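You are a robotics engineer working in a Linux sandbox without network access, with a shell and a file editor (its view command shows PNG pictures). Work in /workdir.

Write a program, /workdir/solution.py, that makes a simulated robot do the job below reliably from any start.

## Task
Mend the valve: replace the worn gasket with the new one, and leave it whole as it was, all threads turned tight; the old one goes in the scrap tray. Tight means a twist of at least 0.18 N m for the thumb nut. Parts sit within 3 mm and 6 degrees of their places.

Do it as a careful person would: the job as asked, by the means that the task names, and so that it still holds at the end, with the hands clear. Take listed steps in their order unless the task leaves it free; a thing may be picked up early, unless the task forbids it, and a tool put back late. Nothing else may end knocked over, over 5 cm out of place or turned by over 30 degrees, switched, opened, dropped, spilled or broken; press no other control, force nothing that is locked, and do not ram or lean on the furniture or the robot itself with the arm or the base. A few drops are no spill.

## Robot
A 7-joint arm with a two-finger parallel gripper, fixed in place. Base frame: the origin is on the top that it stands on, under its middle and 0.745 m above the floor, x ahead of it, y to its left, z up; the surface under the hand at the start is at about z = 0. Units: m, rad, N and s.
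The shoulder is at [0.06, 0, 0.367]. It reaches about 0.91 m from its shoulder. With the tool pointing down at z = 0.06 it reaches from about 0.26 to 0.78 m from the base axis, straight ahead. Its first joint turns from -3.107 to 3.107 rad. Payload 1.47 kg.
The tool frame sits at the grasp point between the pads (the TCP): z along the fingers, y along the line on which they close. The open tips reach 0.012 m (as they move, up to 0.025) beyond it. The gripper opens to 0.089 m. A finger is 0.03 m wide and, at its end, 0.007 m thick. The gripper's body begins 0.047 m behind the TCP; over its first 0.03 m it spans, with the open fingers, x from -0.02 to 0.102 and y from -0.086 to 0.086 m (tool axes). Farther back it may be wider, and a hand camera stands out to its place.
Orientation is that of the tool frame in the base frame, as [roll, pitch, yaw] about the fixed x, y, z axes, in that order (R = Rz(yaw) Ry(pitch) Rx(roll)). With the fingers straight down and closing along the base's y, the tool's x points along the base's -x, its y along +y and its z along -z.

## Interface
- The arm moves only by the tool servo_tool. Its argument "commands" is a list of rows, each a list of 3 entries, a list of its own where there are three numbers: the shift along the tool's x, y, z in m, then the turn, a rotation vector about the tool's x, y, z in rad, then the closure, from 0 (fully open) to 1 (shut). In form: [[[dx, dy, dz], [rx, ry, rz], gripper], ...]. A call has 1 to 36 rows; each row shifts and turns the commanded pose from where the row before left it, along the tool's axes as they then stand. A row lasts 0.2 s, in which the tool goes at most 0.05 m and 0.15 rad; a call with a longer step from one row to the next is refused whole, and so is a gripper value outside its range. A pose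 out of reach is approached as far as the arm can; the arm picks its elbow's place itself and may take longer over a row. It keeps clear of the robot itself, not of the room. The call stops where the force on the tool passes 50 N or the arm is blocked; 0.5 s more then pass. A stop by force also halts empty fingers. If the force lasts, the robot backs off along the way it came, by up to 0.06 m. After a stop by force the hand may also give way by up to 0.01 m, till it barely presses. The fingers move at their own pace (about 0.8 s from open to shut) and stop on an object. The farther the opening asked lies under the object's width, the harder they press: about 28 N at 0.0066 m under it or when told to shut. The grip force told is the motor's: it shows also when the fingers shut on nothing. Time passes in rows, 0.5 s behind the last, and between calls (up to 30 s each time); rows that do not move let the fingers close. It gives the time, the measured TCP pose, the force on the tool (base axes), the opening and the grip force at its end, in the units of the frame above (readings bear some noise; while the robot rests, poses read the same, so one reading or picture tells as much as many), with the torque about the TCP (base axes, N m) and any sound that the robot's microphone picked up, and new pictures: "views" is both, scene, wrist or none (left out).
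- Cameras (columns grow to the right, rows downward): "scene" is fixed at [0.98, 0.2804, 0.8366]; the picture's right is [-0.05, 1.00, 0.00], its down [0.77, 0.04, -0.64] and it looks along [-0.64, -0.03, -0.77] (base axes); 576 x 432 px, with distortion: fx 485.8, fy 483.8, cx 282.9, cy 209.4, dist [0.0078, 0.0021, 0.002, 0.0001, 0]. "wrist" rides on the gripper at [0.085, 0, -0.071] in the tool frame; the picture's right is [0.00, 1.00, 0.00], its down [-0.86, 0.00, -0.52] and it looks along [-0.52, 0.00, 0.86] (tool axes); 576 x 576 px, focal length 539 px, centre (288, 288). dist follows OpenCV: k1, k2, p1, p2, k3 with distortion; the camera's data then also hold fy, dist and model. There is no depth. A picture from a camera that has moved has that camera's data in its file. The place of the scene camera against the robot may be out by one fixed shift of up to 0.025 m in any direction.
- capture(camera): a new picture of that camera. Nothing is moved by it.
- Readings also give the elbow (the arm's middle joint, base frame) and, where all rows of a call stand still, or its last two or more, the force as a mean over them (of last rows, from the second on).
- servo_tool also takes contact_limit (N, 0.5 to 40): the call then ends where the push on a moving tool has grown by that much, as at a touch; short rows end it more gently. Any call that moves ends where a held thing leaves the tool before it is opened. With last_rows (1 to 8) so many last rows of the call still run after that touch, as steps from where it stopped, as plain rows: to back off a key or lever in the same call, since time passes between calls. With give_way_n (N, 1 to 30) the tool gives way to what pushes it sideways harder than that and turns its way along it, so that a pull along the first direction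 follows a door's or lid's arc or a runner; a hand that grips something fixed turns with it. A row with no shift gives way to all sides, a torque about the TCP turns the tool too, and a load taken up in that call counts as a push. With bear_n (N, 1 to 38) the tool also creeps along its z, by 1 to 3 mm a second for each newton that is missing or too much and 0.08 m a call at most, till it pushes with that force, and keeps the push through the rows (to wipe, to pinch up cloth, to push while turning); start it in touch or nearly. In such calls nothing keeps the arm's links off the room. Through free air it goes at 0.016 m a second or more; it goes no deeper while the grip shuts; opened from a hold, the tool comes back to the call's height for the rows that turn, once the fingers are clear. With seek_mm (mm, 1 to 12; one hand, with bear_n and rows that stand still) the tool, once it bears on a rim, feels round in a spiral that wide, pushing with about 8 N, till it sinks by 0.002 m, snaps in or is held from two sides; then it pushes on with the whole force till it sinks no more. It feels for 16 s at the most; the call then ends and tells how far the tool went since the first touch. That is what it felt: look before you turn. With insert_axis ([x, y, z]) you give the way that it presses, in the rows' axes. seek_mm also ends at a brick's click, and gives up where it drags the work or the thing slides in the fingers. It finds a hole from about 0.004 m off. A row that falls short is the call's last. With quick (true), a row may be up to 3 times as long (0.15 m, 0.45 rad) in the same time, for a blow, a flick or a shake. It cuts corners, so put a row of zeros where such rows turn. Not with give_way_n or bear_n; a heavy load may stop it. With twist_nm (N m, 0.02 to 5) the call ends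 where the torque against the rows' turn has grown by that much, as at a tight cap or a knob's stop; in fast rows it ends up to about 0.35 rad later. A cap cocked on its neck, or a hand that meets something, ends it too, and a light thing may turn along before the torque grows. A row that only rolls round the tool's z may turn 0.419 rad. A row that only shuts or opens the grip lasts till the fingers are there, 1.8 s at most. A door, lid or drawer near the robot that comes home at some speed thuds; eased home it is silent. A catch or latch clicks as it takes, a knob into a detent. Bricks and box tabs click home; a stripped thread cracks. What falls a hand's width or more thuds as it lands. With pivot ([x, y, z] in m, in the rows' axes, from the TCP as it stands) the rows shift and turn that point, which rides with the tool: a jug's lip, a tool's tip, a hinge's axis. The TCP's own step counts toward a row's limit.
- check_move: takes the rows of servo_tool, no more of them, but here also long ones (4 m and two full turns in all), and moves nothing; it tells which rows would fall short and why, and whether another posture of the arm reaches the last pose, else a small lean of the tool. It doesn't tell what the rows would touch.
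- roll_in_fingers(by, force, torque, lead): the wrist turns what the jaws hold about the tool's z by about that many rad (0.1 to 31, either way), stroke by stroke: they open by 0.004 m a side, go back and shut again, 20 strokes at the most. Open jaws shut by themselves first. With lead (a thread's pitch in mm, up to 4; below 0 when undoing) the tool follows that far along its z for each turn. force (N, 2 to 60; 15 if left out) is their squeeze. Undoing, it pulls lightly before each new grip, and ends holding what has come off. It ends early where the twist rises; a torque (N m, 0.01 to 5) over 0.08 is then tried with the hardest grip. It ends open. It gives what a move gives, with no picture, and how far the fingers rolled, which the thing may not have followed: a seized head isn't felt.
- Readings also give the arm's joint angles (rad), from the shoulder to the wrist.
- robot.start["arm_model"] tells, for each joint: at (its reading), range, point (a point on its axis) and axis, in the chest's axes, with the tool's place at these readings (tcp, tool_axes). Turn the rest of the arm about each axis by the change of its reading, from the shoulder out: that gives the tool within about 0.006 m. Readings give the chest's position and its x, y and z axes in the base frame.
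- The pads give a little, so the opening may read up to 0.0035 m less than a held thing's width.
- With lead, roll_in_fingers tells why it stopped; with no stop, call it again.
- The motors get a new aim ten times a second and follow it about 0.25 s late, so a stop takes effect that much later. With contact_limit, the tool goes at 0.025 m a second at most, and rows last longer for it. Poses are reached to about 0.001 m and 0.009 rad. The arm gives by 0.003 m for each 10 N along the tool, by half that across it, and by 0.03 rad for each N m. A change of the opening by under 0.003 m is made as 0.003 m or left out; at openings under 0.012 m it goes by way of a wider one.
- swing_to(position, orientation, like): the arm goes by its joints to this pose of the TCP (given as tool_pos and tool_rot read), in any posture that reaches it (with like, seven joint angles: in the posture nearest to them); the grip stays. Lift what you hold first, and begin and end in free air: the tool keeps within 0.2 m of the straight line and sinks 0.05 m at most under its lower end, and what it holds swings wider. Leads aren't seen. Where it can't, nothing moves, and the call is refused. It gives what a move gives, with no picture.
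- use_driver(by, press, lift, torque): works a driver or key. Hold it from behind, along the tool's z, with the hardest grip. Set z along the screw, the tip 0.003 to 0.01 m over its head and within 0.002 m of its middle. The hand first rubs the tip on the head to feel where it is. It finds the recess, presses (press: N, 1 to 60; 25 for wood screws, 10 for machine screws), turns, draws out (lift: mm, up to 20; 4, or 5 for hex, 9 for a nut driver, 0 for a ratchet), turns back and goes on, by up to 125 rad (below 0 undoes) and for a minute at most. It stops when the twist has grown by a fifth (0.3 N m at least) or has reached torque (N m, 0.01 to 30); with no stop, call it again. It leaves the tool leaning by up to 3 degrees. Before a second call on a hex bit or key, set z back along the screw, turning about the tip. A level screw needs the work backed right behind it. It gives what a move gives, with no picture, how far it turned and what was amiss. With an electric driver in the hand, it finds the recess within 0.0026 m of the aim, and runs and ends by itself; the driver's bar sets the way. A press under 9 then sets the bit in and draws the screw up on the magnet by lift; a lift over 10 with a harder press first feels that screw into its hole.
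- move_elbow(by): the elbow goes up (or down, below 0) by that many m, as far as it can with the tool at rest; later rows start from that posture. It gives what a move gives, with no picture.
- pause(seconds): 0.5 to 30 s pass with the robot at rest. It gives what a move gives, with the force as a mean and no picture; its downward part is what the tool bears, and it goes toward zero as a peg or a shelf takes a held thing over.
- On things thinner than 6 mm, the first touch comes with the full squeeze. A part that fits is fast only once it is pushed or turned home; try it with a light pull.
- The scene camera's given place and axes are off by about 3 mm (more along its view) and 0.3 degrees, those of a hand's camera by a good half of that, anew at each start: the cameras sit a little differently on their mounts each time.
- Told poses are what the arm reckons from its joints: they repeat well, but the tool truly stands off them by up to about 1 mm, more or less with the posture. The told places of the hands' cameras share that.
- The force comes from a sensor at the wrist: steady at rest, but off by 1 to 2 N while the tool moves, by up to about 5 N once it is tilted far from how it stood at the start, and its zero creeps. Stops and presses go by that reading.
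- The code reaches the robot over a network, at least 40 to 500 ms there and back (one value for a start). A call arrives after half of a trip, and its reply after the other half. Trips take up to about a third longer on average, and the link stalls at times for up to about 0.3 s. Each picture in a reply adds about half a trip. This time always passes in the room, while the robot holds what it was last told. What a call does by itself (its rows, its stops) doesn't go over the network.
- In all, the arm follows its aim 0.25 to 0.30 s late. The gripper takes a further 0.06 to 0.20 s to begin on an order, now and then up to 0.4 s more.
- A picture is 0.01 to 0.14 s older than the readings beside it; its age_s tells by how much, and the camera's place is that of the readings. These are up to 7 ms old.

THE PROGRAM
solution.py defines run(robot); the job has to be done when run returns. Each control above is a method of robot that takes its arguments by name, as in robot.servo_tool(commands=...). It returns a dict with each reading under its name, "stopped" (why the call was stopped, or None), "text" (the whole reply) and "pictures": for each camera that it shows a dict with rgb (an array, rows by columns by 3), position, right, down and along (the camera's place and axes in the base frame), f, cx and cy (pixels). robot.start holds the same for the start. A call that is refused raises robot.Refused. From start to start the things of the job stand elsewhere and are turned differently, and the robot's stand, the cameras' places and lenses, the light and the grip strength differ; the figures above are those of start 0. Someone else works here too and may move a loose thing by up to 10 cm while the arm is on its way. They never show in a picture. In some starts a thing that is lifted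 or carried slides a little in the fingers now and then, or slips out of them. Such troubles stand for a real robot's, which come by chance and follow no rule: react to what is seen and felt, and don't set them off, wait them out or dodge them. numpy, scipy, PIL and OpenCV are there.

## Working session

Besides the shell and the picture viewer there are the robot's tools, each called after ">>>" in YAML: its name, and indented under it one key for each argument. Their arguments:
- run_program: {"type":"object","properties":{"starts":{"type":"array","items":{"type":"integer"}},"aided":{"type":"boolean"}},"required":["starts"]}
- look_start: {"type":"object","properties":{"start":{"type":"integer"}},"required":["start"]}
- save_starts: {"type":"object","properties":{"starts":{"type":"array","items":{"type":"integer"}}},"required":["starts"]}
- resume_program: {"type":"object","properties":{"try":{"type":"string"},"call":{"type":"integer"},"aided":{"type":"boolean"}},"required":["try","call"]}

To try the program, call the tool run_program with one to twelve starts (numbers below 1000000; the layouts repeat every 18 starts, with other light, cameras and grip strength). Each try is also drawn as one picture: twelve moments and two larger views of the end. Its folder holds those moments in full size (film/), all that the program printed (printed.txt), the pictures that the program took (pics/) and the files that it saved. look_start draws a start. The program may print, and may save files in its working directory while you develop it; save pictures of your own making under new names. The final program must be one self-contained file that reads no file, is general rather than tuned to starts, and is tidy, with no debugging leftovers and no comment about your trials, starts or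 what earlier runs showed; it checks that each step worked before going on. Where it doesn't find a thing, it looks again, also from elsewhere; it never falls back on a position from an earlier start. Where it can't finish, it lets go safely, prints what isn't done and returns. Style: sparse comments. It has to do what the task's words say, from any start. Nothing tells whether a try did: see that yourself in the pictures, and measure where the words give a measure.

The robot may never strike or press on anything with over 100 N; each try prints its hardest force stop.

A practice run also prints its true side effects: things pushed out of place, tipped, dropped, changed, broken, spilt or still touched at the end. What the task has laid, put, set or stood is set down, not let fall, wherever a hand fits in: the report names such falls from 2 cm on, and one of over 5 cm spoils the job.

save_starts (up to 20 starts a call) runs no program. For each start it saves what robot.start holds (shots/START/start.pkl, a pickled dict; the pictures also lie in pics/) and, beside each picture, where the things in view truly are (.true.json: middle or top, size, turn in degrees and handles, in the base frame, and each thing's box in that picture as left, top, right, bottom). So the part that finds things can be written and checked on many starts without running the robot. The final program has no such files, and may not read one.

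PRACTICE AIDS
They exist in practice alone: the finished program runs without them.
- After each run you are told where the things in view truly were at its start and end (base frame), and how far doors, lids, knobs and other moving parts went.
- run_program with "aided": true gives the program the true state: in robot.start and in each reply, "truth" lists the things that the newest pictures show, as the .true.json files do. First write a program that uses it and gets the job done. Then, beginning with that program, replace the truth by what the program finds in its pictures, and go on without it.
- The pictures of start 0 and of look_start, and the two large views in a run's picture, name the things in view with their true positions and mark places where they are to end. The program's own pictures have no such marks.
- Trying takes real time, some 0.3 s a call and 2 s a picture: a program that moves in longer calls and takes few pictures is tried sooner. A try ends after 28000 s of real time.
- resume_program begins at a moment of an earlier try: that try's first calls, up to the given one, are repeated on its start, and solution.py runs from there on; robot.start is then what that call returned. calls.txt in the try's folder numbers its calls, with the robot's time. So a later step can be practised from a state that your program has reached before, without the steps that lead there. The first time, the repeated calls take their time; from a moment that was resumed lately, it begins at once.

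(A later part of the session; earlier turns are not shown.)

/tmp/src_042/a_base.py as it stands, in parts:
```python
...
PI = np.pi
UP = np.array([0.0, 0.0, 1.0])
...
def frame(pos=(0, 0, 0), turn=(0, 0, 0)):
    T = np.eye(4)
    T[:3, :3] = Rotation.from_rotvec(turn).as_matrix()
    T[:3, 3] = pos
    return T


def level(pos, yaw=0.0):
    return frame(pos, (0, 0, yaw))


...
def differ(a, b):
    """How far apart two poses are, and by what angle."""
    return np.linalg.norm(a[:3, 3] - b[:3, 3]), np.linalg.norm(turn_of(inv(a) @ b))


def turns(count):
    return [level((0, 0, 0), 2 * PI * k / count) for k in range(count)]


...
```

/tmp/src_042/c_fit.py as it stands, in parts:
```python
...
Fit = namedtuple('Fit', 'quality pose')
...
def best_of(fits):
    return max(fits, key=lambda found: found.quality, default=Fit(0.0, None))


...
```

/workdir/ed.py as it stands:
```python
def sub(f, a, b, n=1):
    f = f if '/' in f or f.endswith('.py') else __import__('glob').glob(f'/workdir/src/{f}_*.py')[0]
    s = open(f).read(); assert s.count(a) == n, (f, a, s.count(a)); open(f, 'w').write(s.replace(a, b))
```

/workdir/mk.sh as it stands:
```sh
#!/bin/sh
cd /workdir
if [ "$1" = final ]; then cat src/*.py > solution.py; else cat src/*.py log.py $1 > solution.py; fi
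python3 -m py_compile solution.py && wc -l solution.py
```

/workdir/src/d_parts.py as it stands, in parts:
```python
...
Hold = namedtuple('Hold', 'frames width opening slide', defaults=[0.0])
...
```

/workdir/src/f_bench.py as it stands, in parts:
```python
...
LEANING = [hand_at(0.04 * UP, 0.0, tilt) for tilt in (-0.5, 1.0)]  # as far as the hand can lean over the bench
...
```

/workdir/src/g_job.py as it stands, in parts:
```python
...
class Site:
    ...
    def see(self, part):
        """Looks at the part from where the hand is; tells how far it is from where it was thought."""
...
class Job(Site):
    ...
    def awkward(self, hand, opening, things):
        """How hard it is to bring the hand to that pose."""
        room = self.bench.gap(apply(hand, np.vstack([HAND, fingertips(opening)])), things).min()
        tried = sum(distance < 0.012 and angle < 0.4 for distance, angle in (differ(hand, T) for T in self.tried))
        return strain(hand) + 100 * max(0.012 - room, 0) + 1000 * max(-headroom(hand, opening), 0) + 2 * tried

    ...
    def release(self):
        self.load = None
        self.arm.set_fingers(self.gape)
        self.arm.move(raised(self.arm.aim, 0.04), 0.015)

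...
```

```bash
cd /workdir && python3 - <<'E'
from ed import sub
sub('d', "Hold([frame(0.008 * UP) @ T for T in turns(12)[:6]], 0.03, 0.044)", "Hold([level(0.008 * UP, PI / 2)], 0.03, 0.044)")
E
python3 /tmp/q.py; (time python3 sim.py handle 2 v) 2>&1 | cut -c1-220
```

```text
lean 180 r 0.45 inland 0.035 gap 0.035
   w83 tot 7.01 slight 0.48 left 6.13 (lean 118 bottom 0.0) awk 0.40 strain 0.00 head 1.1 off 0.0 tilt -0.17
   w83 tot 7.08 slight 0.75 left 5.81 (lean 109 bottom 0.0) awk 0.52 strain 0.12 head 0.2 off 0.0 tilt 0.70
   w30 tot 6.08 slight 0.24 left 5.44 (lean 98 bottom 0.0) awk 0.40 strain 0.00 head 14.6 off 0.0 tilt -0.52
   w30 tot 6.23 slight 0.48 left 5.35 (lean 95 bottom 0.3) awk 0.40 strain 0.00 head 18.1 off 0.0 tilt -0.52
lean 106 r 0.47 inland 0.064 gap 0.062
   w83 tot 1.46 slight 0.75 left 0.63 (lean 18 bottom -0.0) awk 0.08 strain 0.08 head 2.6 off 0.8 tilt -0.45
   w83 tot 1.61 slight 0.24 left 1.29 (lean 22 bottom 2.2) awk 0.08 strain 0.08 head 3.0 off 0.8 tilt -0.45
   w30 tot 2.31 slight 0.75 left 1.48 (lean 18 bottom 8.4) awk 0.08 strain 0.08 head 15.4 off 0.8 tilt -0.63
   w30 tot 2.39 slight 0.51 left 1.73 (lean 18 bottom 10.9) awk 0.15 strain 0.08 head 12.2 off 0.8 tilt -0.63
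   w14 tot 5.84 slight 0.55 left 5.14 (lean 90 bottom 0.0) awk 0.14 strain 0.09 head 0.6 off -0.9 tilt -0.00
   w14 tot 6.02 slight 0.79 left 5.14 (lean 90 bottom 0.0) awk 0.09 strain 0.09 head 4.5 off -0.9 tilt -0.00
7 handle r0.45 180 98>106 STUCK | pick w30 t-0.52 lay r0.44 off0.8 t0.90
lean 180 r 0.47 inland 0.141 gap 0.031
   w83 tot 6.95 slight 0.48 left 6.13 (lean 118 bottom 0.0) awk 0.34 strain 0.09 head 1.1 off 0.9 tilt -0.17
   w83 tot 7.29 slight 0.75 left 6.00 (lean 102 bottom 4.5) awk 0.53 strain 0.09 head 0.9 off 0.9 tilt -0.52
   w30 tot 5.75 slight 0.48 left 5.09 (lean 88 bottom 0.0) awk 0.19 strain 0.19 head 6.5 off 0.9 tilt -0.70
   w30 tot 5.77 slight 0.24 left 5.44 (lean 98 bottom 0.0) awk 0.09 strain 0.09 head 14.6 off 0.9 tilt -0.52
lean 106 r 0.50 inland 0.103 gap 0.071
   w83 tot 1.60 slight 0.75 left 0.63 (lean 18 bottom 0.0) awk 0.21 strain 0.21 head 2.7 off -0.7 tilt -0.45
   w83 tot 1.66 slight 0.24 left 1.29 (lean 22 bottom 2.1) awk 0.13 strain 0.13 head 3.0 off -0.7 tilt -0.45
   w30 tot 2.54 slight 0.75 left 1.48 (lean 18 bottom 8.4) awk 0.31 strain 0.31 head 15.5 off -0.7 tilt -0.63
   w30 tot 2.57 slight 0.51 left 1.73 (lean 18 bottom 10.9) awk 0.32 strain 0.29 head 12.3 off -0.7 tilt -0.63
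   w14 tot 5.79 slight 0.55 left 5.14 (lean 90 bottom 0.0) awk 0.09 strain 0.09 head 0.7 off 0.9 tilt 0.00
   w14 tot 6.03 slight 0.79 left 5.14 (lean 90 bottom 0.0) awk 0.09 strain 0.09 head 2.1 off 0.9 tilt -0.17
2 handle r0.47 180 84>106 STUCK | pick w30 t-0.70 lay r0.47 off-0.8 t0.96
lean 180 r 0.41 inland 0.085 gap 0.057
   w83 tot 7.51 slight 0.75 left 6.51 (lean 129 bottom 0.0) awk 0.25 strain 0.13 head 1.7 off 1.3 tilt 0.35
   w83 tot 7.53 slight 0.48 left 6.85 (lean 139 bottom 0.0) awk 0.19 strain 0.13 head 1.1 off 1.3 tilt 0.17
   w30 tot 6.81 slight 0.00 left 6.66 (lean 132 bottom 0.7) awk 0.15 strain 0.13 head 15.1 off 1.3 tilt 0.17
   w30 tot 6.88 slight 0.27 left 6.48 (lean 128 bottom 0.0) awk 0.13 strain 0.13 head 17.6 off 1.3 tilt 0.00
lean 106 r 0.49 inland 0.065 gap 0.065
   w83 tot 1.61 slight 0.24 left 1.29 (lean 22 bottom 2.2) awk 0.07 strain 0.07 head 3.0 off 0.5 tilt -0.45
   w83 tot 1.64 slight 0.48 left 1.08 (lean 22 bottom 0.1) awk 0.08 strain 0.08 head 6.6 off 0.5 tilt -0.45
   w30 tot 2.48 slight 0.27 left 1.98 (lean 18 bottom 13.4) awk 0.23 strain 0.23 head 9.0 off 0.5 tilt -0.63
   w30 tot 2.49 slight 0.51 left 1.73 (lean 18 bottom 10.9) awk 0.24 strain 0.24 head 12.2 off 0.5 tilt -0.63
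   w14 tot 5.79 slight 0.55 left 5.14 (lean 90 bottom 0.0) awk 0.10 strain 0.10 head 0.6 off -1.0 tilt 0.00
   w14 tot 6.03 slight 0.79 left 5.14 (lean 90 bottom 0.0) awk 0.10 strain 0.10 head 2.0 off -1.0 tilt -0.17
5 handle r0.41 180 141>106 STUCK | pick w30 t0.17 lay r0.48 off0.5 t0.84
0 handle r0.28 180 84>106 18>0 | pick w30 t-0.70 lay r0.43 off0.6 t0.96; pick w83 t-0.45 lay r0.45 off0.6 t1.08
1 handle r0.57 106 29>0 | pick w83 t0.80 lay r0.50 off0.9 t-0.54
2 handle r0.47 180 84>106 18>0 | pick w30 t-0.70 lay r0.47 off-0.8 t0.96; pick w83 t-0.45 lay r0.49 off-0.7 t1.08
3 handle r0.50 180 111>106 18>0 | pick w30 t-0.35 lay r0.51 off1.1 t0.84; pick w83 t-0.45 lay r0.53 off1.0 t1.08
4 handle r0.50 180 104>106 18>0 | pick w30 t-0.35 lay r0.42 off0.8 t0.96; pick w83 t-0.45 lay r0.44 off0.8 t1.08
5 handle r0.41 180 141>106 21>0 | pick w30 t0.17 lay r0.48 off0.5 t0.84; pick w83 t-0.45 lay r0.52 off0.8 t1.02
6 handle r0.49 106 24>0 | pick w83 t-0.45 lay r0.51 off-0.2 t0.96
7 handle r0.45 180 98>106 18>0 | pick w30 t-0.52 lay r0.44 off0.8 t0.90; pick w83 t-0.45 lay r0.48 off0.1 t1.08
8 handle r0.35 180 135>106 14>0 | pick w30 t0.17 lay r0.32 off1.7 t-0.60; pick w83 t-0.63 lay r0.33 off1.9 t0.96
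9 handle r0.39 106 B B B B B 90>106 18>0 | pick w83 t-0.63; pick w83 t-0.45; pick w30 t-0.63; pick w83 t0.80
10 handle r0.55 180 114>106 18>0 | pick w30 t-0.17 lay r0.48 off0.8 t0.96; pick w83 t-0.45 lay r0.50 off0.8 t1.08
11 handle r0.63 106 18>0 | pick w83 t-0.45 lay r0.65 off1.1 t1.08
12 handle r0.42 180 99>106 14>0 | pick w30 t0.87 lay r0.49 off1.0 t-0.54; pick w83 t-0.63 lay r0.46 off0.7 t0.96
13 handle r0.69 180 109>106 25>0 | pick w30 t0.87 lay r0.53 off0.6 t-0.36; pick w83 t0.80 lay r0.50 off0.6 t-0.60
14 handle r0.20 106 101>106 18>0 | pick w30 t0.77 lay r0.54 off1.0 t0.84; pick w30 t-0.63 lay r0.63 off0.5 t0.90
15 handle r0.26 180 88>106 14>0 | pick w30 t-0.70 lay r0.43 off0.6 t0.90; pick w83 t-0.63 lay r0.45 off0.5 t0.96
16 handle r0.38 180 102>106 25>0 | pick w30 t0.87 lay r0.40 off0.6 t-0.48; pick w83 t0.80 lay r0.38 off0.7 t-0.60
17 handle r0.46 180 98>106 18>0 | pick w30 t-0.52 lay r0.55 off0.9 t0.90; pick w83 t-0.45 lay r0.61 off0.8 t1.08
0 handle r0.39 180 139>106 25>0 | pick w30 t0.17 lay r0.48 off0.6 t-0.54; pick w83 t0.80 lay r0.46 off0.6 t-0.60
1 handle r0.56 106 21>0 | pick w83 t-0.45 lay r0.49 off0.6 t1.02
2 handle r0.52 106 58>180 104>106 18>0 | pick w30 t0.07 lay r0.47 off-0.8 t0.90; pick w30 t-0.35 lay r0.47 off-0.8 t0.96; pick w83 t-0.45 lay r0.49 off-0.7 t1.08
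3 handle r0.48 180 118>106 18>0 | pick w30 t-0.17 lay r0.52 off1.0 t0.90; pick w83 t-0.45 lay r0.53 off1.0 t1.08
4 handle r0.54 180 95>106 18>0 | pick w30 t-0.70 lay r0.56 off-1.3 t0.78; pick w83 t-0.45 lay r0.44 off0.8 t1.08
5 handle r0.39 106 82>106 25>0 | pick w30 t0.10 lay r0.53 off0.5 t-0.30; pick w83 t0.80 lay r0.53 off0.8 t-0.60
6 handle r0.62 180 98>106 B B B 54>180 102>106 B B | pick w30 t-0.52 lay r0.63 off-0.1 t0.90; pick w83 t-0.63; pick w83 t-0.45; pick w30 t-0.63
7 handle r0.41 106 14>0 | pick w83 t-0.63 lay r0.41 off0.8 t0.96
8 handle r0.31 106 75>106 18>0 | pick w83 t-0.07 lay r0.33 off-1.4 t-0.60; pick w83 t-0.45 lay r0.33 off1.8 t1.08
9 handle r0.37 180 105>106 18>0 | pick w30 t0.87 lay r0.63 off-1.8 t-0.42; pick w83 t-0.45 lay r0.62 off0.6 t1.08
10 handle r0.51 180 98>106 18>0 | pick w30 t-0.52 lay r0.48 off0.8 t0.90; pick w83 t-0.45 lay r0.50 off0.7 t1.08
11 handle r0.62 106 21>0 | pick w83 t-0.45 lay r0.64 off1.1 t1.02
12 handle r0.40 106 14>0 | pick w83 t-0.63 lay r0.46 off0.7 t0.96
13 handle r0.57 106 14>0 | pick w83 t-0.63 lay r0.49 off0.7 t0.96
14 handle r0.37 106 14>0 | pick w83 t-0.63 lay r0.65 off0.5 t0.96
15 handle r0.22 180 105>106 14>0 | pick w30 t-0.70 lay r0.43 off0.5 t0.60; pick w83 t-0.63 lay r0.45 off0.5 t0.96
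16 handle r0.36 106 14>0 | pick w83 t-0.63 lay r0.36 off0.7 t0.96
17 handle r0.56 106 21>0 | pick w83 t-0.45 lay r0.60 off0.8 t1.02
handle {1: 11, 2: 22, 3: 1, 7: 1, 99: 1}

real	2m43.093s
user	2m40.610s
sys	0m1.245s
```

```bash
cd /workdir && (python3 sim.py rotor 1 v > /tmp/rotor.txt 2>&1 &) ; python3 sim.py lid 1 v 2>&1 | cut -c1-200; sleep 20; cut -c1-200 /tmp/rotor.txt
```

```text
0 lid r0.28 155 57>0 | pick w24 t-0.26 lay r0.57 off1.4 t1.44
1 lid r0.54 155 B 85>155 34>0 | pick w24 t-0.26; pick w24 t0.61 lay r0.63 off1.1 t-0.60; pick w24 t-0.79 lay r0.59 off1.3 t1.32
2 lid r0.56 155 34>0 | pick w24 t-0.79 lay r0.54 off-1.4 t1.32
3 lid r0.66 155 37>0 | pick w24 t-0.79 lay r0.55 off-0.0 t1.26
4 lid r0.53 155 74>0 | pick w24 t-0.09 lay r0.52 off-0.5 t1.32
5 lid r0.40 155 40>0 | pick w24 t-0.61 lay r0.57 off-0.1 t1.38
6 lid r0.55 155 B B 79>155 34>0 | pick w24 t-0.44; pick w24 t-0.44; pick w24 t0.79 lay r0.56 off-1.3 t-0.54; pick w24 t-0.79 lay r0.52 off-1.2 t1.32
7 lid r0.51 155 47>0 | pick w24 t-0.44 lay r0.50 off1.4 t1.44
8 lid r0.42 155 B B 95>155 47>0 | pick w24 t-0.26; pick w24 t-0.26; pick w24 t0.44 lay r0.46 off-0.8 t-0.60; pick w24 t-0.44 lay r0.40 off-0.9 t1.44
9 lid r0.43 155 54>0 | pick w24 t-0.44 lay r0.46 off1.7 t1.32
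10 lid r0.57 155 114>155 B B 57>0 | pick w24 t0.44 lay r0.62 off-0.7 t1.14; pick w24 t-0.79; pick w24 t-0.44; pick w24 t-0.26 lay r0.60 off1.5 t1.44
11 lid r0.65 155 B B B B B 77>155 B B | pick w24 t-0.79; pick w24 t-0.79; pick w24 t-0.44; pick w24 t-0.79
12 lid r0.62 155 B B B B B 77>155 B B | pick w24 t-0.79; pick w24 t-0.44; pick w24 t-0.79; pick w24 t-0.26
13 lid r0.61 155 B B B B B 77>155 B 124>155 | pick w24 t-0.79; pick w24 t-0.44; pick w24 t-0.26; pick w24 t-0.79
14 lid r0.45 155 47>0 | pick w24 t-0.44 lay r0.49 off0.4 t1.44
15 lid r0.39 155 57>0 | pick w24 t-0.26 lay r0.40 off1.0 t1.44
16 lid r0.52 155 44>0 | pick w24 t-0.61 lay r0.60 off-0.5 t1.32
17 lid r0.53 155 40>0 | pick w24 t-0.61 lay r0.44 off0.6 t1.38
lid {1: 11, 3: 1, 4: 3, 99: 3}
0 rotor r0.56 120 34>0 | pick w18 t-0.17 lay r0.59 off1.2 t1.32
1 rotor r0.45 120 B B 37>0 | pick w18 t-0.17; pick w18 t0.52; pick w18 t-0.00 lay r0.50 off0.9 t1.44
2 rotor r0.66 120 B B B B B B B B | pick w18 t0.17; pick w18 t0.17; pick w18 t0.35; pick w18 t0.35
3 rotor r0.54 120 35>0 | pick w18 t0.87 lay r0.50 off-1.0 t-0.60
4 rotor r0.66 120 B 55>0 | pick w18 t0.87; pick w18 t0.52 lay r0.66 off1.4 t-0.60
5 rotor r0.39 120 10>0 | pick w18 t-0.52 lay r0.44 off0.4 t1.38
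6 rotor r0.53 120 65>120 37>0 | pick w18 t0.35 lay r0.51 off1.4 t-0.60; pick w18 t0.00 lay r0.53 off1.3 t1.44
7 rotor r0.61 120 40>0 | pick w18 t-0.00 lay r0.62 off0.3 t1.38
8 rotor r0.49 120 17>0 | pick w18 t-0.52 lay r0.52 off-0.7 t1.26
9 rotor r0.58 120 10>0 | pick w18 t-0.52 lay r0.66 off0.2 t1.38
10 rotor r0.26 120 B B B B B B B B | pick w18 t-0.52; pick w18 t-0.35; pick w18 t-0.00; pick w18 t-0.52
11 rotor r0.29 120 37>0 | pick w18 t-0.00 lay r0.30 off0.8 t1.44
12 rotor r0.58 120 47>0 | pick w18 t0.17 lay r0.60 off0.9 t1.44
13 rotor r0.27 120 B B B B B B B B | pick w18 t0.87; pick w18 t-0.00; pick w18 t-0.00; pick w18 t0.52
14 rotor r0.41 120 17>0 | pick w18 t-0.35 lay r0.44 off1.5 t1.44
15 rotor r0.62 120 27>0 | pick w18 t-0.17 lay r0.63 off-0.7 t1.44
16 rotor r0.51 120 37>0 | pick w18 t-0.00 lay r0.56 off0.7 t1.44
17 rotor r0.67 120 10>0 | pick w18 t-0.52 lay r0.67 off0.9 t1.38
rotor {1: 12, 2: 2, 3: 1, 99: 3}
```

```bash
cd /workdir && time python3 sim.py nut 1 v 2>&1 | cut -c1-200
```

```text
0 nut r0.62 180 115>90 12>0 | pick w25 t0.70 lay r0.50 off0.9 t-0.42; pick w25 t0.87 lay r0.50 off0.6 t-0.48
1 nut r0.51 90 15>0 | pick w25 t0.87 lay r0.56 off1.4 t-0.42
2 nut r0.28 180 99>90 5>0 | pick w25 t0.87 lay r0.37 off0.0 t-0.54; pick w25 t0.87 lay r0.36 off0.0 t-0.60
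3 nut r0.45 180 118>90 8>0 | pick w25 t-0.17 lay r0.47 off0.8 t0.90; pick w25 t-0.52 lay r0.47 off0.8 t0.90
4 nut r0.43 180 118>90 18>0 | pick w25 t-0.17 lay r0.37 off0.5 t0.90; pick w25 t-0.35 lay r0.37 off0.5 t0.90
5 nut r0.53 180 128>180 105>90 25>0 | pick w25 t-0.17 lay r0.58 off0.4 t0.72; pick w25 t0.87 lay r0.59 off-2.0 t-0.42; pick w25 t-0.35 lay r0.58 off0.4 t0.78
6 nut r0.49 90 21>0 | pick w25 t-0.35 lay r0.49 off-0.2 t0.84
7 nut r0.29 180 102>90 8>0 | pick w25 t0.87 lay r0.50 off1.1 t-0.48; pick w25 t-0.52 lay r0.49 off1.6 t0.90
8 nut r0.52 180 105>90 8>0 | pick w25 t0.70 lay r0.50 off1.2 t-0.60; pick w25 t-0.52 lay r0.48 off0.9 t0.90
9 nut r0.41 90 8>0 | pick w25 t-0.52 lay r0.54 off0.4 t0.90
10 nut r0.53 180 118>90 18>0 | pick w25 t-0.17 lay r0.60 off1.5 t0.90; pick w25 t-0.35 lay r0.60 off1.2 t0.90
11 nut r0.60 52 B B B B B B B B | pick w25 t-0.03; pick w25 t-0.37; pick w25 t0.37; pick w25 t0.73
12 nut r0.38 90 B B B B B B B B | pick w25 t0.70; pick w25 t0.00; pick w25 t0.52; pick w25 t0.00
13 nut r0.48 180 118>90 8>0 | pick w25 t-0.17 lay r0.43 off0.4 t0.90; pick w25 t-0.52 lay r0.43 off0.4 t0.90
14 nut r0.45 52 B B B B B 18>0 | pick w25 t0.03; pick w25 t0.03; pick w25 t0.03; pick w25 t0.37
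15 nut r0.52 180 118>90 18>0 | pick w25 t-0.17 lay r0.46 off0.9 t0.90; pick w25 t-0.35 lay r0.46 off0.9 t0.90
16 nut r0.46 90 B 45>52 0>0 | pick w25 t0.69; pick w25 t0.17 lay r0.55 off1.4 t-0.60; pick w25 t0.56 lay r0.54 off1.4 t-0.36
17 nut r0.46 180 118>90 24>0 | pick w25 t-0.17 lay r0.48 off1.8 t0.90; pick w25 t-0.17 lay r0.48 off1.8 t0.96
nut {1: 3, 2: 10, 3: 2, 6: 1, 99: 2}
real	3m11.870s
user	3m10.584s
sys	0m1.184s
```

```bash
cd /workdir && python3 - <<'E'
from ed import sub
sub('g', """        place = where(part)
        for attempt in range(14):
            offsets = [np.array(differ(part.pose, T)) / [1, 25] for T in place.poses]
            if not fasten and min(map(max, offsets)) < place.slack * max(1, attempt / 3):
""", """        place, puts = where(part), 0
        for _ in range(20):
            offsets = [np.array(differ(part.pose, T)) / [1, 25] for T in place.poses]
            if not fasten and min(map(max, offsets)) < place.slack * np.clip(puts / 3, 1, 2):
""")
sub('g', """                self.release()
                self.see(part)
""", """                self.release()
                puts += 1
                self.see(part)
""")
sub('g', """            options += [Fit(-left - tight - self.awkward(spot @ T, self.gape, there), spot @ T) for T, left in layings]
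        return best_of(options).pose
""", """            options += [(left + tight + self.awkward(spot @ T, self.gape, there), spot @ T) for T, left in layings]
        return min(options, key=lambda option: option[0])[1]
""")
E
cat drop.py stress.py > x.py; echo "_N = dict(handle=6, lid=0, rotor=0, worn=0)" >> x.py; ./mk.sh x.py
```

```text
1695 solution.py
```

>>> run_program:
  starts: [68,62,69,70,71,72]
  aided: true

```text
start 68: the program ran to its end; ended at 2275 s after 764 calls; force stops 0; side effects: none; picture: runs/043_start68/film.png
truly, at the start (base frame, m): new gasket middle [0.35, 0.426, 0.005], turned 151.0 degrees; valve rotor middle [0.223, 0.272, 0.106], turned 45.0 degrees; valve lid middle [0.213, 0.282, 0.1], turned 45.0 degrees; thumb nut middle [0.169, 0.326, 0.095], turned 45.0 degrees; thumb nut middle [0.203, 0.199, 0.096], turned 45.0 degrees; thumb nut middle [0.296, 0.292, 0.096], turned 45.0 degrees; valve handle middle [0.223, 0.272, 0.145], turned 45.0 degrees; valve scrap top [0.435, 0.576, 0.004], turned 45.0 degrees
truly, at the end (base frame, m): new gasket middle [0.389, 0.362, 0.005], turned 151.0 degrees; valve rotor middle [0.222, 0.272, 0.106], turned 45.0 degrees; valve lid middle [0.213, 0.282, 0.1], turned 45.0 degrees; thumb nut middle [0.169, 0.326, 0.095], turned 45.0 degrees; thumb nut middle [0.203, 0.199, 0.096], turned 45.0 degrees; thumb nut middle [0.296, 0.292, 0.096], turned 45.0 degrees; valve handle middle [0.223, 0.273, 0.146], turned 45.0 degrees; valve scrap top [0.435, 0.576, 0.004], turned 45.0 degrees; leaflet middle [0.021, 0.384, 0.133], turned 30.0 degrees
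750 2274.5 END cpu 504 {'FIND': 24, 'UNTWIST': 6, 'CRAMPED': 13, 'slipped': 7, 'TURNOVER': 17, 'MOVED': 1}
handle0:180/104/105/104/0/104/105/105 handle1:0 handle2: handle3:0/0 handle4:103/0 handle5:0

start 62: the program ran to its end; ended at 1872 s after 532 calls; force stops 0; side effects: none; picture: runs/043_start62/film.png
truly, at the start (base frame, m): new gasket middle [0.463, -0.026, 0.005], turned 171.0 degrees; valve rotor middle [0.3, 0.085, 0.106], turned 0.0 degrees; valve lid middle [0.3, 0.099, 0.1], turned 0.0 degrees; thumb nut middle [0.3, 0.161, 0.095], turned 0.0 degrees; thumb nut middle [0.234, 0.047, 0.096], turned 0.0 degrees; thumb nut middle [0.366, 0.047, 0.096], turned 0.0 degrees; valve handle middle [0.3, 0.085, 0.145], turned 0.0 degrees; valve scrap top [0.665, 0.15, 0.004], turned 0.0 degrees
truly, at the end (base frame, m): new gasket middle [0.463, -0.026, 0.005], turned 171.0 degrees; valve rotor middle [0.3, 0.085, 0.106], turned 0.0 degrees; valve lid middle [0.3, 0.099, 0.1], turned 0.0 degrees; thumb nut middle [0.3, 0.161, 0.096], turned 1.0 degrees; thumb nut middle [0.234, 0.047, 0.096], turned 0.0 degrees; thumb nut middle [0.366, 0.047, 0.096], turned 0.0 degrees; valve handle middle [0.271, 0.191, 0.018], turned -96.0 degrees; valve scrap top [0.665, 0.15, 0.004], turned 0.0 degrees; leaflet middle [0.421, 0.4, 0.133], turned -14.0 degrees; scrap tray middle [0.665, 0.15, 0.011], turned 0.0 degrees
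526 1871.4 END cpu 486 {'FIND': 25, 'UNTWIST': 1, 'BLOCKED': 19, 'CRAMPED': 2, 'slipped': 3, 'TURNOVER': 3}
handle0:103/0 handle1:179/104/0 handle2:0/6/8/8/0/6/0/8 FAIL

start 69: the program ran to its end; ended at 1673 s after 552 calls; force stops 1, the hardest at 108 N; side effects: none; picture: runs/043_start69/film.png
truly, at the start (base frame, m): new gasket middle [0.687, -0.006, 0.005], turned -159.0 degrees; valve lid middle [0.5, 0.099, 0.1], turned 0.0 degrees; thumb nut middle [0.5, 0.161, 0.095], turned 0.0 degrees; thumb nut middle [0.434, 0.047, 0.096], turned 0.0 degrees; thumb nut middle [0.566, 0.047, 0.096], turned 0.0 degrees; valve handle middle [0.5, 0.085, 0.145], turned 0.0 degrees; valve scrap top [0.865, 0.15, 0.004], turned 0.0 degrees
truly, at the end (base frame, m): new gasket middle [0.687, -0.006, 0.005], turned -159.0 degrees; valve rotor middle [0.5, 0.086, 0.106], turned -2.0 degrees; valve lid middle [0.5, 0.099, 0.1], turned 0.0 degrees; thumb nut middle [0.5, 0.161, 0.095], turned 0.0 degrees; thumb nut middle [0.434, 0.047, 0.096], turned 0.0 degrees; thumb nut middle [0.566, 0.047, 0.096], turned 0.0 degrees; valve handle middle [0.499, 0.086, 0.146], turned 180.0 degrees; valve scrap top [0.865, 0.15, 0.004], turned 0.0 degrees; leaflet middle [0.632, 0.429, 0.133], turned 6.0 degrees
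540 1672.7 END cpu 309 {'FIND': 15, 'UNTWIST': 7, 'BLOCKED': 1, 'CRAMPED': 6, 'slipped': 6, 'TURNOVER': 8}
handle0:180/105/0 handle1:0 handle2:179/105/0 handle3:104/6 handle4:103/103/0/5 handle5:105/5

start 70: the program ran to its end; ended at 2269 s after 607 calls; force stops 0; side effects: valve handle on the floor; picture: runs/043_start70/film.png
truly, at the start (base frame, m): new gasket middle [0.377, 0.343, 0.005], turned -36.0 degrees; valve rotor middle [0.187, 0.308, 0.106], turned 45.0 degrees; valve lid middle [0.178, 0.317, 0.1], turned 45.0 degrees; thumb nut middle [0.134, 0.361, 0.095], turned 45.0 degrees; thumb nut middle [0.168, 0.234, 0.096], turned 45.0 degrees; thumb nut middle [0.261, 0.327, 0.096], turned 45.0 degrees; valve handle middle [0.187, 0.308, 0.145], turned 45.0 degrees; valve scrap top [0.4, 0.612, 0.004], turned 45.0 degrees; leaflet middle [-0.014, 0.456, 0.133], turned 36.0 degrees
truly, at the end (base frame, m): new gasket middle [0.378, 0.344, 0.005], turned -36.0 degrees; valve rotor middle [0.188, 0.307, 0.106], turned 45.0 degrees; valve lid middle [0.178, 0.317, 0.1], turned 45.0 degrees; thumb nut middle [0.134, 0.361, 0.095], turned 45.0 degrees; thumb nut middle [0.168, 0.234, 0.096], turned 45.0 degrees; thumb nut middle [0.261, 0.327, 0.096], turned 45.0 degrees; valve handle middle [0.826, -0.187, -0.73], turned 64.0 degrees; valve scrap top [0.4, 0.612, 0.004], turned 45.0 degrees
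596 2268.8 END cpu 834 {'FIND': 9, 'UNTWIST': 8, 'BLOCKED': 1, 'CRAMPED': 7, 'slipped': 5, 'TURNOVER': 4, 'REFUSED': 1}
handle0: handle1:4/14 handle2: handle3:0/103/103/103/104/0 handle4: FAIL

start 71: the program ran to its end; ended at 3090 s after 1128 calls; force stops 0; side effects: none; picture: runs/043_start71/film.png
truly, at the start (base frame, m): new gasket middle [0.294, 0.215, 0.005], turned -46.0 degrees; valve rotor middle [0.187, 0.308, 0.106], turned 45.0 degrees; valve lid middle [0.178, 0.317, 0.1], turned 45.0 degrees; thumb nut middle [0.134, 0.361, 0.095], turned 45.0 degrees; thumb nut middle [0.168, 0.234, 0.096], turned 45.0 degrees; thumb nut middle [0.261, 0.327, 0.096], turned 45.0 degrees; valve handle middle [0.187, 0.308, 0.145], turned 45.0 degrees; valve scrap top [0.4, 0.612, 0.004], turned 45.0 degrees; leaflet middle [-0.03, 0.428, 0.133], turned 43.0 degrees
truly, at the end (base frame, m): new gasket middle [0.294, 0.215, 0.005], turned -46.0 degrees; valve rotor middle [0.187, 0.307, 0.106], turned 46.0 degrees; valve lid middle [0.178, 0.317, 0.1], turned 45.0 degrees; thumb nut middle [0.134, 0.361, 0.095], turned 45.0 degrees; thumb nut middle [0.168, 0.234, 0.096], turned 45.0 degrees; thumb nut middle [0.261, 0.327, 0.096], turned 45.0 degrees; valve handle middle [0.186, 0.307, 0.146], turned 44.0 degrees; valve scrap top [0.4, 0.612, 0.004], turned 45.0 degrees; leaflet middle [-0.032, 0.429, 0.133], turned 43.0 degrees
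1110 3090.1 END cpu 777 {'FIND': 37, 'UNTWIST': 13, 'BLOCKED': 3, 'CRAMPED': 22, 'slipped': 8, 'TURNOVER': 29, 'REFUSED': 2}
handle0: handle1:0/0 handle2:180/105/5/0 handle3:91/89/104/100/99/6 handle4:178/105/105/106/106/6 handle5:179/178/178/178/178/178/178/178 FAIL

start 72: the program ran to its end; ended at 2150 s after 728 calls; force stops 0; side effects: none; picture: runs/043_start72/film.png
truly, at the start (base frame, m): new gasket middle [0.493, 0.31, 0.005], turned -9.0 degrees; valve rotor middle [0.329, 0.308, 0.106], turned 45.0 degrees; valve lid middle [0.319, 0.317, 0.1], turned 45.0 degrees; thumb nut middle [0.275, 0.361, 0.095], turned 45.0 degrees; thumb nut middle [0.309, 0.234, 0.096], turned 45.0 degrees; thumb nut middle [0.402, 0.327, 0.096], turned 45.0 degrees; valve handle middle [0.329, 0.308, 0.145], turned 45.0 degrees; valve scrap top [0.626, 0.421, 0.004], turned -52.0 degrees; leaflet middle [0.194, 0.542, 0.133], turned 30.0 degrees
truly, at the end (base frame, m): new gasket middle [0.493, 0.31, 0.005], turned -9.0 degrees; valve rotor middle [0.328, 0.307, 0.106], turned 44.0 degrees; valve lid middle [0.319, 0.317, 0.1], turned 45.0 degrees; thumb nut middle [0.275, 0.361, 0.095], turned 45.0 degrees; thumb nut middle [0.309, 0.234, 0.096], turned 45.0 degrees; thumb nut middle [0.402, 0.327, 0.096], turned 45.0 degrees; valve handle middle [0.227, 0.237, 0.018], turned 173.0 degrees; valve scrap top [0.626, 0.421, 0.004], turned -52.0 degrees; leaflet middle [0.194, 0.542, 0.133], turned 30.0 degrees
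720 2149.4 END cpu 515 {'FIND': 26, 'UNTWIST': 6, 'BLOCKED': 18, 'CRAMPED': 1, 'slipped': 4, 'TURNOVER': 4}
handle0:178/105/0 handle1:105/105/6 handle2: handle3:8/19/9/8/7/8/16/10 FAIL
```

```bash
cd /workdir
grep -n -B14 -A6 "passed\|the force on the tool" runs/043_start69/log.txt | cut -c1-240 | head -60
```

```text
317-417 1270.2   examined True
318-417 1270.2   found #117 [0.96] [222.7, 409.9, 0.0] [0.0, -0.0, -164.0] lean 0 | true [0.223, 0.411, 0.018] yaw 16.0 tilt 0 err [-0.3, -1.1, -0.5] dyaw -180.0
319-417 1270.2   reach handle [ 1.19  0.44  0.03 -0.91 -0.   -0.    0.  ] awk 0.29
320-419 1299.1     at [ 1.19  0.44  0.11 -0.91 -0.  ] over 0.21 [ 2.02  1.42 -1.43  1.85 -1.68 -1.4   3.05]
321-419 1299.1 UNTWIST [2.021, 1.417, -1.433, 1.848, -1.684, -1.4, 3.054] [ 1.19  0.44  0.11 -0.91 -0.   -0.    0.  ]
322-420 1301.1     servo_tool {} z 0.229 F [-1.7, -1.3, 0.7] T 0.0 w 0.0488 ['out of reach, approached as far as the arm can: row 6 (row 6: joint 6, 7 at its end (1 is at the shoulder); short by 0.01 m and 0.0 rad)'] 
323-420 1301.1 RAISE CRAMPED a pose is out of reach
324-422 1309.4 SWING [1.234, -0.091, -0.04, 2.018, -0.005, 1.213, 0.005]
325-425 1325.0     at [ 1.19  0.44  0.11 -0.91 -0.  ] over 0.37 [ 1.14  0.33  0.05  2.36 -0.04  0.46  0.95]
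326-426 1325.0   see handle #121 [0.8] shift 1.2 [223.1, 410.9, 0.1] [0.0, -0.0, -164.0] | true [0.223, 0.411, 0.018] yaw 16.0 tilt 0 err [0.1, -0.1, -0.4] dyaw -180.0
327-428 1328.3 RAISE LOST the handle is not where it was
328-430 1331.8 FIND handle
329-432 1339.0     at [1.19 0.5  0.39 0.   0.3 ] over 0.39 [ 1.12 -0.14  0.07  2.1   0.02  0.88 -0.01]
330-433 1339.0   EXAMINE handle [252.7, 490.3, 0.0] [0.0, -0.0, 15.6] lean 0 | true [0.253, 0.492, 0.018] yaw 16.0 tilt 0 err [-0.3, -1.7, -0.5] dyaw -0.4
331:434 1341.8     servo_tool {} z 0.3928 F [-2.9, -4.8, 0.8] T -0.02 w 0.0888 [] stopped in row 5: the force on the tool passed its limit at 108 N (the readings are from a
332-434 1341.8 RAISE BLOCKED the arm was stopped on its way
333-436 1352.5     at [ 1.27  0.49  0.21 -0.08  0.3 ] over 0.39 [ 1.1   0.1   0.17  2.42 -0.12  0.33  0.18]
334-439 1357.9     at [1.09 0.57 0.37 0.1  0.3 ] over 0.37 [ 0.98  0.09  0.11  1.9   0.02  0.85 -0.12]
335-440 1357.9     make_out 2 q 0.97 ('[254.0, 488.6, 1.5] [-5.0, -0.3, 16.0]', 'lean 5', 'bottom 0.7') # [124, 125]
336-440 1357.9   examined True
337-440 1357.9   found #123 [0.0, 0.0, 0.0] [254.0, 488.6, 1.5] [5.0, 0.3, -164.0] lean 5 | true [0.253, 0.492, 0.018] yaw 16.0 tilt 0 err [0.5, -1.9, 0.9] dyaw 180.0
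```

```bash
cd /workdir && awk '/CYCLE handle 2/{p=1} p' runs/043_start62/log.txt | grep -v "make_out\|examined\|EXAMINE" | cut -c1-220 | head -60
```

```text
205  663.5 CYCLE handle 2
205  663.5 CARRY handle
205  663.5   recheck #58 [] 
205  663.5   reach handle [ 0.34  0.25  0.16 -0.34  0.   -0.   -0.  ] awk 0.85
207  667.9     at [ 0.34  0.25  0.24 -0.34 -0.  ] over 0.24 [-0.24 -0.79  0.61  2.87  0.5   1.02 -0.07]
207  667.9     at [ 0.34  0.25  0.24 -0.34 -0.  ] over 0.00 [-0.24 -0.79  0.61  2.87  0.5   1.02 -0.07]
208  667.9   see handle #59 [0.88] shift 0.3 [299.8, 85.5, 129.7] [0.1, 0.0, 0.2] | true [0.3, 0.085, 0.146] yaw -180.0 tilt 0 err [-0.2, 0.5, 1.2] dyaw -179.8
210  671.4   see handle #60 [0.87] shift 0.5 [300.3, 85.4, 129.6] [0.1, 0.0, 0.3] | true [0.3, 0.085, 0.146] yaw -180.0 tilt 0 err [0.3, 0.3, 1.1] dyaw -179.7
213  677.2   hand handle #61 [0.73, 0.73] chg [-0.0, -0.0, -0.0] [0.1, 0.1, 0.3] w 0.0299 28.1 | true [0.3, 0.086, 0.146] yaw -180.0 tilt 0 err [0.3, -0.7, 1.2] dyaw -179.4
216  687.7     servo_tool {} z 0.1987 F [0.3, -0.6, -0.9] T -0.03 w 0.0421 ['heard: thud'] 
217  689.3 INJECTED at [258.0, 218.5, 198.3] [0.0, -0.2, -87.2]
217  689.3 RAISE LOST it slipped out of the fingers
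217  689.3    seen scene [('new gasket', [0.463, -0.026, 0.005], 171.0, 0), ('valve rotor', [0.3, 0.085, 0.106], 0.0, 0), ('valve lid', [0.3, 0.099, 0.1], 0.0, 0), ('thumb nut', [0.3, 0.161, 0.095], 0.0, 0), ('thumb nut'
217  689.3    seen wrist [('new gasket', [0.463, -0.026, 0.005], 171.0, 0), ('valve rotor', [0.3, 0.085, 0.106], 0.0, 0), ('valve lid', [0.3, 0.099, 0.1], 0.0, 0), ('thumb nut', [0.3, 0.161, 0.095], 0.0, 0), ('thumb nut'
219  694.1 FIND handle
221  700.2     at [0.83 0.36 0.39 0.   0.3 ] over 0.39 [ 0.03 -0.84  0.61  2.49  0.58  1.14 -0.49]
224  704.6     at [ 0.86  0.37  0.37 -0.12  0.3 ] over 0.39 [ 0.01 -0.78  0.7   2.5   0.59  1.04 -0.35]
227  715.7     at [ 0.78  0.28  0.2  -0.04 -0.  ] over 0.37 [ 0.01 -0.58  0.85  2.83  0.59  0.82 -0.4 ]
231  723.0     at [ 0.58  0.37  0.2   0.16 -0.  ] over 0.24 [-0.34 -0.2   0.93  2.59  0.26  0.69 -0.35]
232  723.0   found #64 [0.0, 0.0] [269.7, 189.6, 0.0] [0.0, -0.0, 84.2] lean 0 | true [0.271, 0.191, 0.018] yaw -96.0 tilt 0 err [-1.3, -1.4, -0.5] dyaw -179.8
232  723.0   recheck #64 [] 
232  723.0   reach handle [ 0.73  0.28  0.03  0.73 -0.   -0.    0.  ] awk 3.10
234  750.3     servo_tool {'contact_limit': 15} z 0.1267 F [-0.6, -1.4, 2.9] T -0.06 w 0.049 [] stopped in row 12: touch; cp now lies on the row's line, as far along as the tool got
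234  750.3 RAISE BLOCKED the arm was stopped on its way
236  753.4 FIND handle
238  759.9     at [0.73 0.34 0.39 0.   0.3 ] over 0.39 [-0.04 -0.88  0.57  2.52  0.58  1.16 -0.49]
241  764.4     at [ 0.85  0.37  0.37 -0.12  0.3 ] over 0.39 [ 0.03 -0.78  0.69  2.5   0.58  1.04 -0.35]
244  775.6     at [ 0.78  0.28  0.2  -0.04 -0.  ] over 0.37 [ 0.02 -0.58  0.84  2.83  0.59  0.81 -0.39]
246  778.4     at [ 0.58  0.37  0.2   0.16 -0.  ] over 0.20 [-0.36 -0.2   0.96  2.59  0.26  0.69 -0.35]
247  778.4   found #68 [0.91] [266.4, 189.9, -0.7] [5.8, -0.2, 84.1] lean 6 | true [0.271, 0.191, 0.018] yaw -96.0 tilt 0 err [-2.9, -1.3, -1.3] dyaw -179.9
247  778.4   recheck #68 [] 
247  778.4   recheck #68 [] 
247  778.4   reach handle [0.73 0.28 0.03 0.73 0.1  0.   0.  ] awk 4.92
249  806.0     servo_tool {'contact_limit': 15} z 0.1288 F [-0.1, -0.6, 1.7] T -0.03 w 0.049 [] stopped in row 11: touch; cp now lies on the row's line, as far along as the tool got
249  806.0 RAISE BLOCKED the arm was stopped on its way
251  809.2 FIND handle
254  817.2     at [0.74 0.34 0.39 0.   0.3 ] over 0.39 [-0.04 -0.88  0.57  2.52  0.58  1.16 -0.49]
257  821.9     at [ 0.86  0.37  0.37 -0.12  0.3 ] over 0.39 [ 0.03 -0.78  0.69  2.51  0.59  1.04 -0.35]
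260  833.0     at [ 0.78  0.28  0.19 -0.04 -0.  ] over 0.37 [ 0.02 -0.58  0.85  2.83  0.6   0.81 -0.4 ]
262  835.8     at [ 0.58  0.36  0.19  0.16 -0.  ] over 0.19 [-0.34 -0.2   0.94  2.59  0.25  0.68 -0.34]
263  835.8   found #72 [0.9] [265.7, 190.3, 0.1] [8.1, -0.6, 84.1] lean 8 | true [0.271, 0.191, 0.018] yaw -96.0 tilt 0 err [-2.8, -1.2, -0.6] dyaw -179.9
263  835.8   recheck #72 [] 
263  835.8   recheck #72 [] 
263  835.8   reach handle [ 0.73  0.28  0.03 -2.41 -0.14 -0.01  0.  ] awk 5.48
265  866.1     servo_tool {'contact_limit': 15} z 0.1292 F [-0.4, -0.4, 2.6] T -0.02 w 0.0493 [] stopped in row 10: touch; cp now lies on the row's line, as far along as the tool got
265  866.1 RAISE BLOCKED the arm was stopped on its way
267  869.2 FIND handle
269  879.2     at [0.74 0.34 0.39 0.   0.3 ] over 0.39 [ 0.49 -0.73  0.2   2.56  0.18  1.02 -0.15]
272  883.8     at [ 0.85  0.37  0.37 -0.12  0.3 ] over 0.39 [ 0.5  -0.62  0.32  2.53  0.21  0.91 -0.04]
275  894.9     at [ 0.78  0.28  0.2  -0.04  0.  ] over 0.37 [ 0.5  -0.44  0.31  2.86  0.2   0.71 -0.1 ]
277  897.6     at [0.58 0.37 0.2  0.16 0.  ] over 0.20 [ 0.35 -0.12  0.24  2.6   0.04  0.66 -0.19]
278  897.6   found #76 [0.92] [265.2, 189.7, -1.0] [8.1, -0.0, 84.0] lean 8 | true [0.271, 0.191, 0.018] yaw -96.0 tilt 0 err [-3.3, -1.5, -1.7] dyaw -180.0
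278  897.6   recheck #76 [] 
278  897.6   recheck #76 [] 
278  897.6   reach handle [0.73 0.28 0.03 0.73 0.14 0.   0.  ] awk 6.86
280  924.9     servo_tool {'contact_limit': 15} z 0.1296 F [-0.9, -1.2, 1.7] T -0.05 w 0.049 [] stopped in row 11: touch; cp now lies on the row's line, as far along as the tool got
280  924.9 RAISE BLOCKED the arm was stopped on its way
282  928.0 FIND handle
285  936.1     at [0.74 0.34 0.39 0.   0.3 ] over 0.39 [ 0.34 -0.75  0.31  2.54  0.28  1.04 -0.24]
288  940.7     at [ 0.85  0.37  0.37 -0.12  0.3 ] over 0.39 [ 0.36 -0.65  0.44  2.53  0.31  0.94 -0.12]
```

```bash
cd /workdir && ls runs/043_start69 runs/043_start69/film | head -40; grep -E "^ *4(3[0-9]|4[0-9]|5[0-2])[ :.]" runs/043_start69/calls.txt | cut -c1-400; sed -n 300,318p runs/043_start69/log.txt | cut -c1-230;  sed -n 331p runs/043_start69/log.txt; cat runs/043_start69/printed.txt | tail -5
```

```text
runs/043_start69:
calls.txt
film
film.png
log.txt
pics
pics.pkl
printed.txt
solution.py

runs/043_start69/film:
00_0s.png
01_55s.png
02_103s.png
03_181s.png
04_269s.png
05_431s.png
06_587s.png
07_848s.png
08_1012s.png
09_1200s.png
10_1402s.png
11_1673s.png
430 1301.1 s servo_tool
431 1304.0 s servo_tool
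432 1309.4 s swing_to
433 1312.2 s servo_tool
434 1323.9 s servo_tool
435 1325.0 s servo_tool
436 1325.3 s capture
437 1328.3 s servo_tool
438 1328.6 s capture
439 1329.9 s servo_tool
440 1331.8 s servo_tool
441 1335.5 s servo_tool
442 1339.0 s servo_tool
443 1339.3 s capture
444 1341.8 s servo_tool
445 1343.7 s servo_tool
446 1352.5 s servo_tool
447 1352.8 s capture
448 1355.7 s servo_tool
449 1357.9 s servo_tool
450 1358.3 s capture
451 1378.0 s servo_tool
452 1389.8 s servo_tool
384 1147.0 SWING [-0.414, -0.072, 0.065, 1.972, 0.007, 1.382, -0.007]
387 1168.2     at [-0.34  0.35  0.1  -2.83 -0.58] over 0.37 [ 1.59 -0.65 -2.08  2.99  0.3  -0.72  2.16]
387 1168.2 UNTWIST [1.588, -0.648, -2.082, 2.988, 0.3, -0.717, 2.161] [-0.34  0.35  0.1  -2.83  0.01 -0.58 -0.  ]
390 1180.7 SWING [0.188, 0.017, -0.543, 1.895, 0.012, 1.812, -0.014]
393 1200.6     at [-0.34  0.35  0.1  -2.83 -0.58] over 0.37 [ 1.59 -0.65 -2.09  2.98  0.29 -0.72  2.16]
394 1200.6   see handle #114 [0.7] shift 2.4 [418.0, -120.1, 19.3] [55.8, -0.3, -92.1] | true [0.4, -0.119, 0.015] yaw 88.0 tilt 106 err [1.0, -0.4, 0.3] dyaw 179.9
396 1204.0   see handle #115 [0.57] shift 0.2 [418.2, -120.3, 19.3] [55.8, -0.3, -92.8] | true [0.4, -0.119, 0.015] yaw 88.0 tilt 106 err [1.2, -0.3, 0.2] dyaw 179.2
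399 1210.1   hand handle #116 [0.63, 0.67] chg [0.3, 0.5, -0.1] [1.0, 0.1, 0.0] w 0.0842 27.2 | true [0.4, -0.119, 0.015] yaw 88.0 tilt 105 err [1.1, -0.9, 0.7] dyaw 179.3
404 1239.2     at [1.19 0.44 0.06 0.56 0.96] over 0.19 [ 2.58 -1.6  -2.22  2.31 -2.61  0.2   0.61]
407 1247.0   turned [222.3, 416.8, 3.1] [15.6, -0.1, -170.0] lean 16 hand [1.19 0.44 0.03 0.56 0.   0.96 0.  ]
407 1247.0 FIND handle
409 1254.6     at [1.21 0.51 0.39 0.   0.3 ] over 0.39 [ 1.74  0.51 -0.88  1.31 -2.66 -1.2   2.81]
410 1254.6   EXAMINE handle [223.6, 404.4, 2.7] [11.0, -1.5, -164.6] lean 11 | true [0.223, 0.411, 0.018] yaw 16.0 tilt 0 err [0.1, -3.3, 1.8] dyaw 179.4
412 1265.0     at [ 1.24  0.5   0.21 -0.04  0.3 ] over 0.39 [ 1.86  0.62 -0.92  1.78 -2.37 -0.76  2.54]
414 1267.6     at [ 1.28  0.4   0.21 -0.09  0.3 ] over 0.21 [ 2.3   0.33 -1.2   2.22 -2.52 -0.57  2.62]
416 1270.2     at [1.06 0.44 0.21 0.13 0.3 ] over 0.21 [ 1.8   0.44 -1.02  2.06 -2.35 -0.68  2.24]
417 1270.2     make_out 3 q 0.89 ('[223.3, 408.2, 0.6] [3.7, 0.3, -164.0]', 'lean 4', 'bottom 0.2') # [118, 119, 120]
417 1270.2   examined True
417 1270.2   found #117 [0.96] [222.7, 409.9, 0.0] [0.0, -0.0, -164.0] lean 0 | true [0.223, 0.411, 0.018] yaw 16.0 tilt 0 err [-0.3, -1.1, -0.5] dyaw -180.0
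434 1341.8     servo_tool {} z 0.3928 F [-2.9, -4.8, 0.8] T -0.02 w 0.0888 [] stopped in row 5: the force on the tool passed its limit at 108 N (the readings are from a
540 1672.7 END cpu 309 {'FIND': 15, 'UNTWIST': 7, 'BLOCKED': 1, 'CRAMPED': 6, 'slipped': 6, 'TURNOVER': 8}
handle0:180/105/0 handle1:0 handle2:179/105/0 handle3:104/6 handle4:103/103/0/5 handle5:105/5
```

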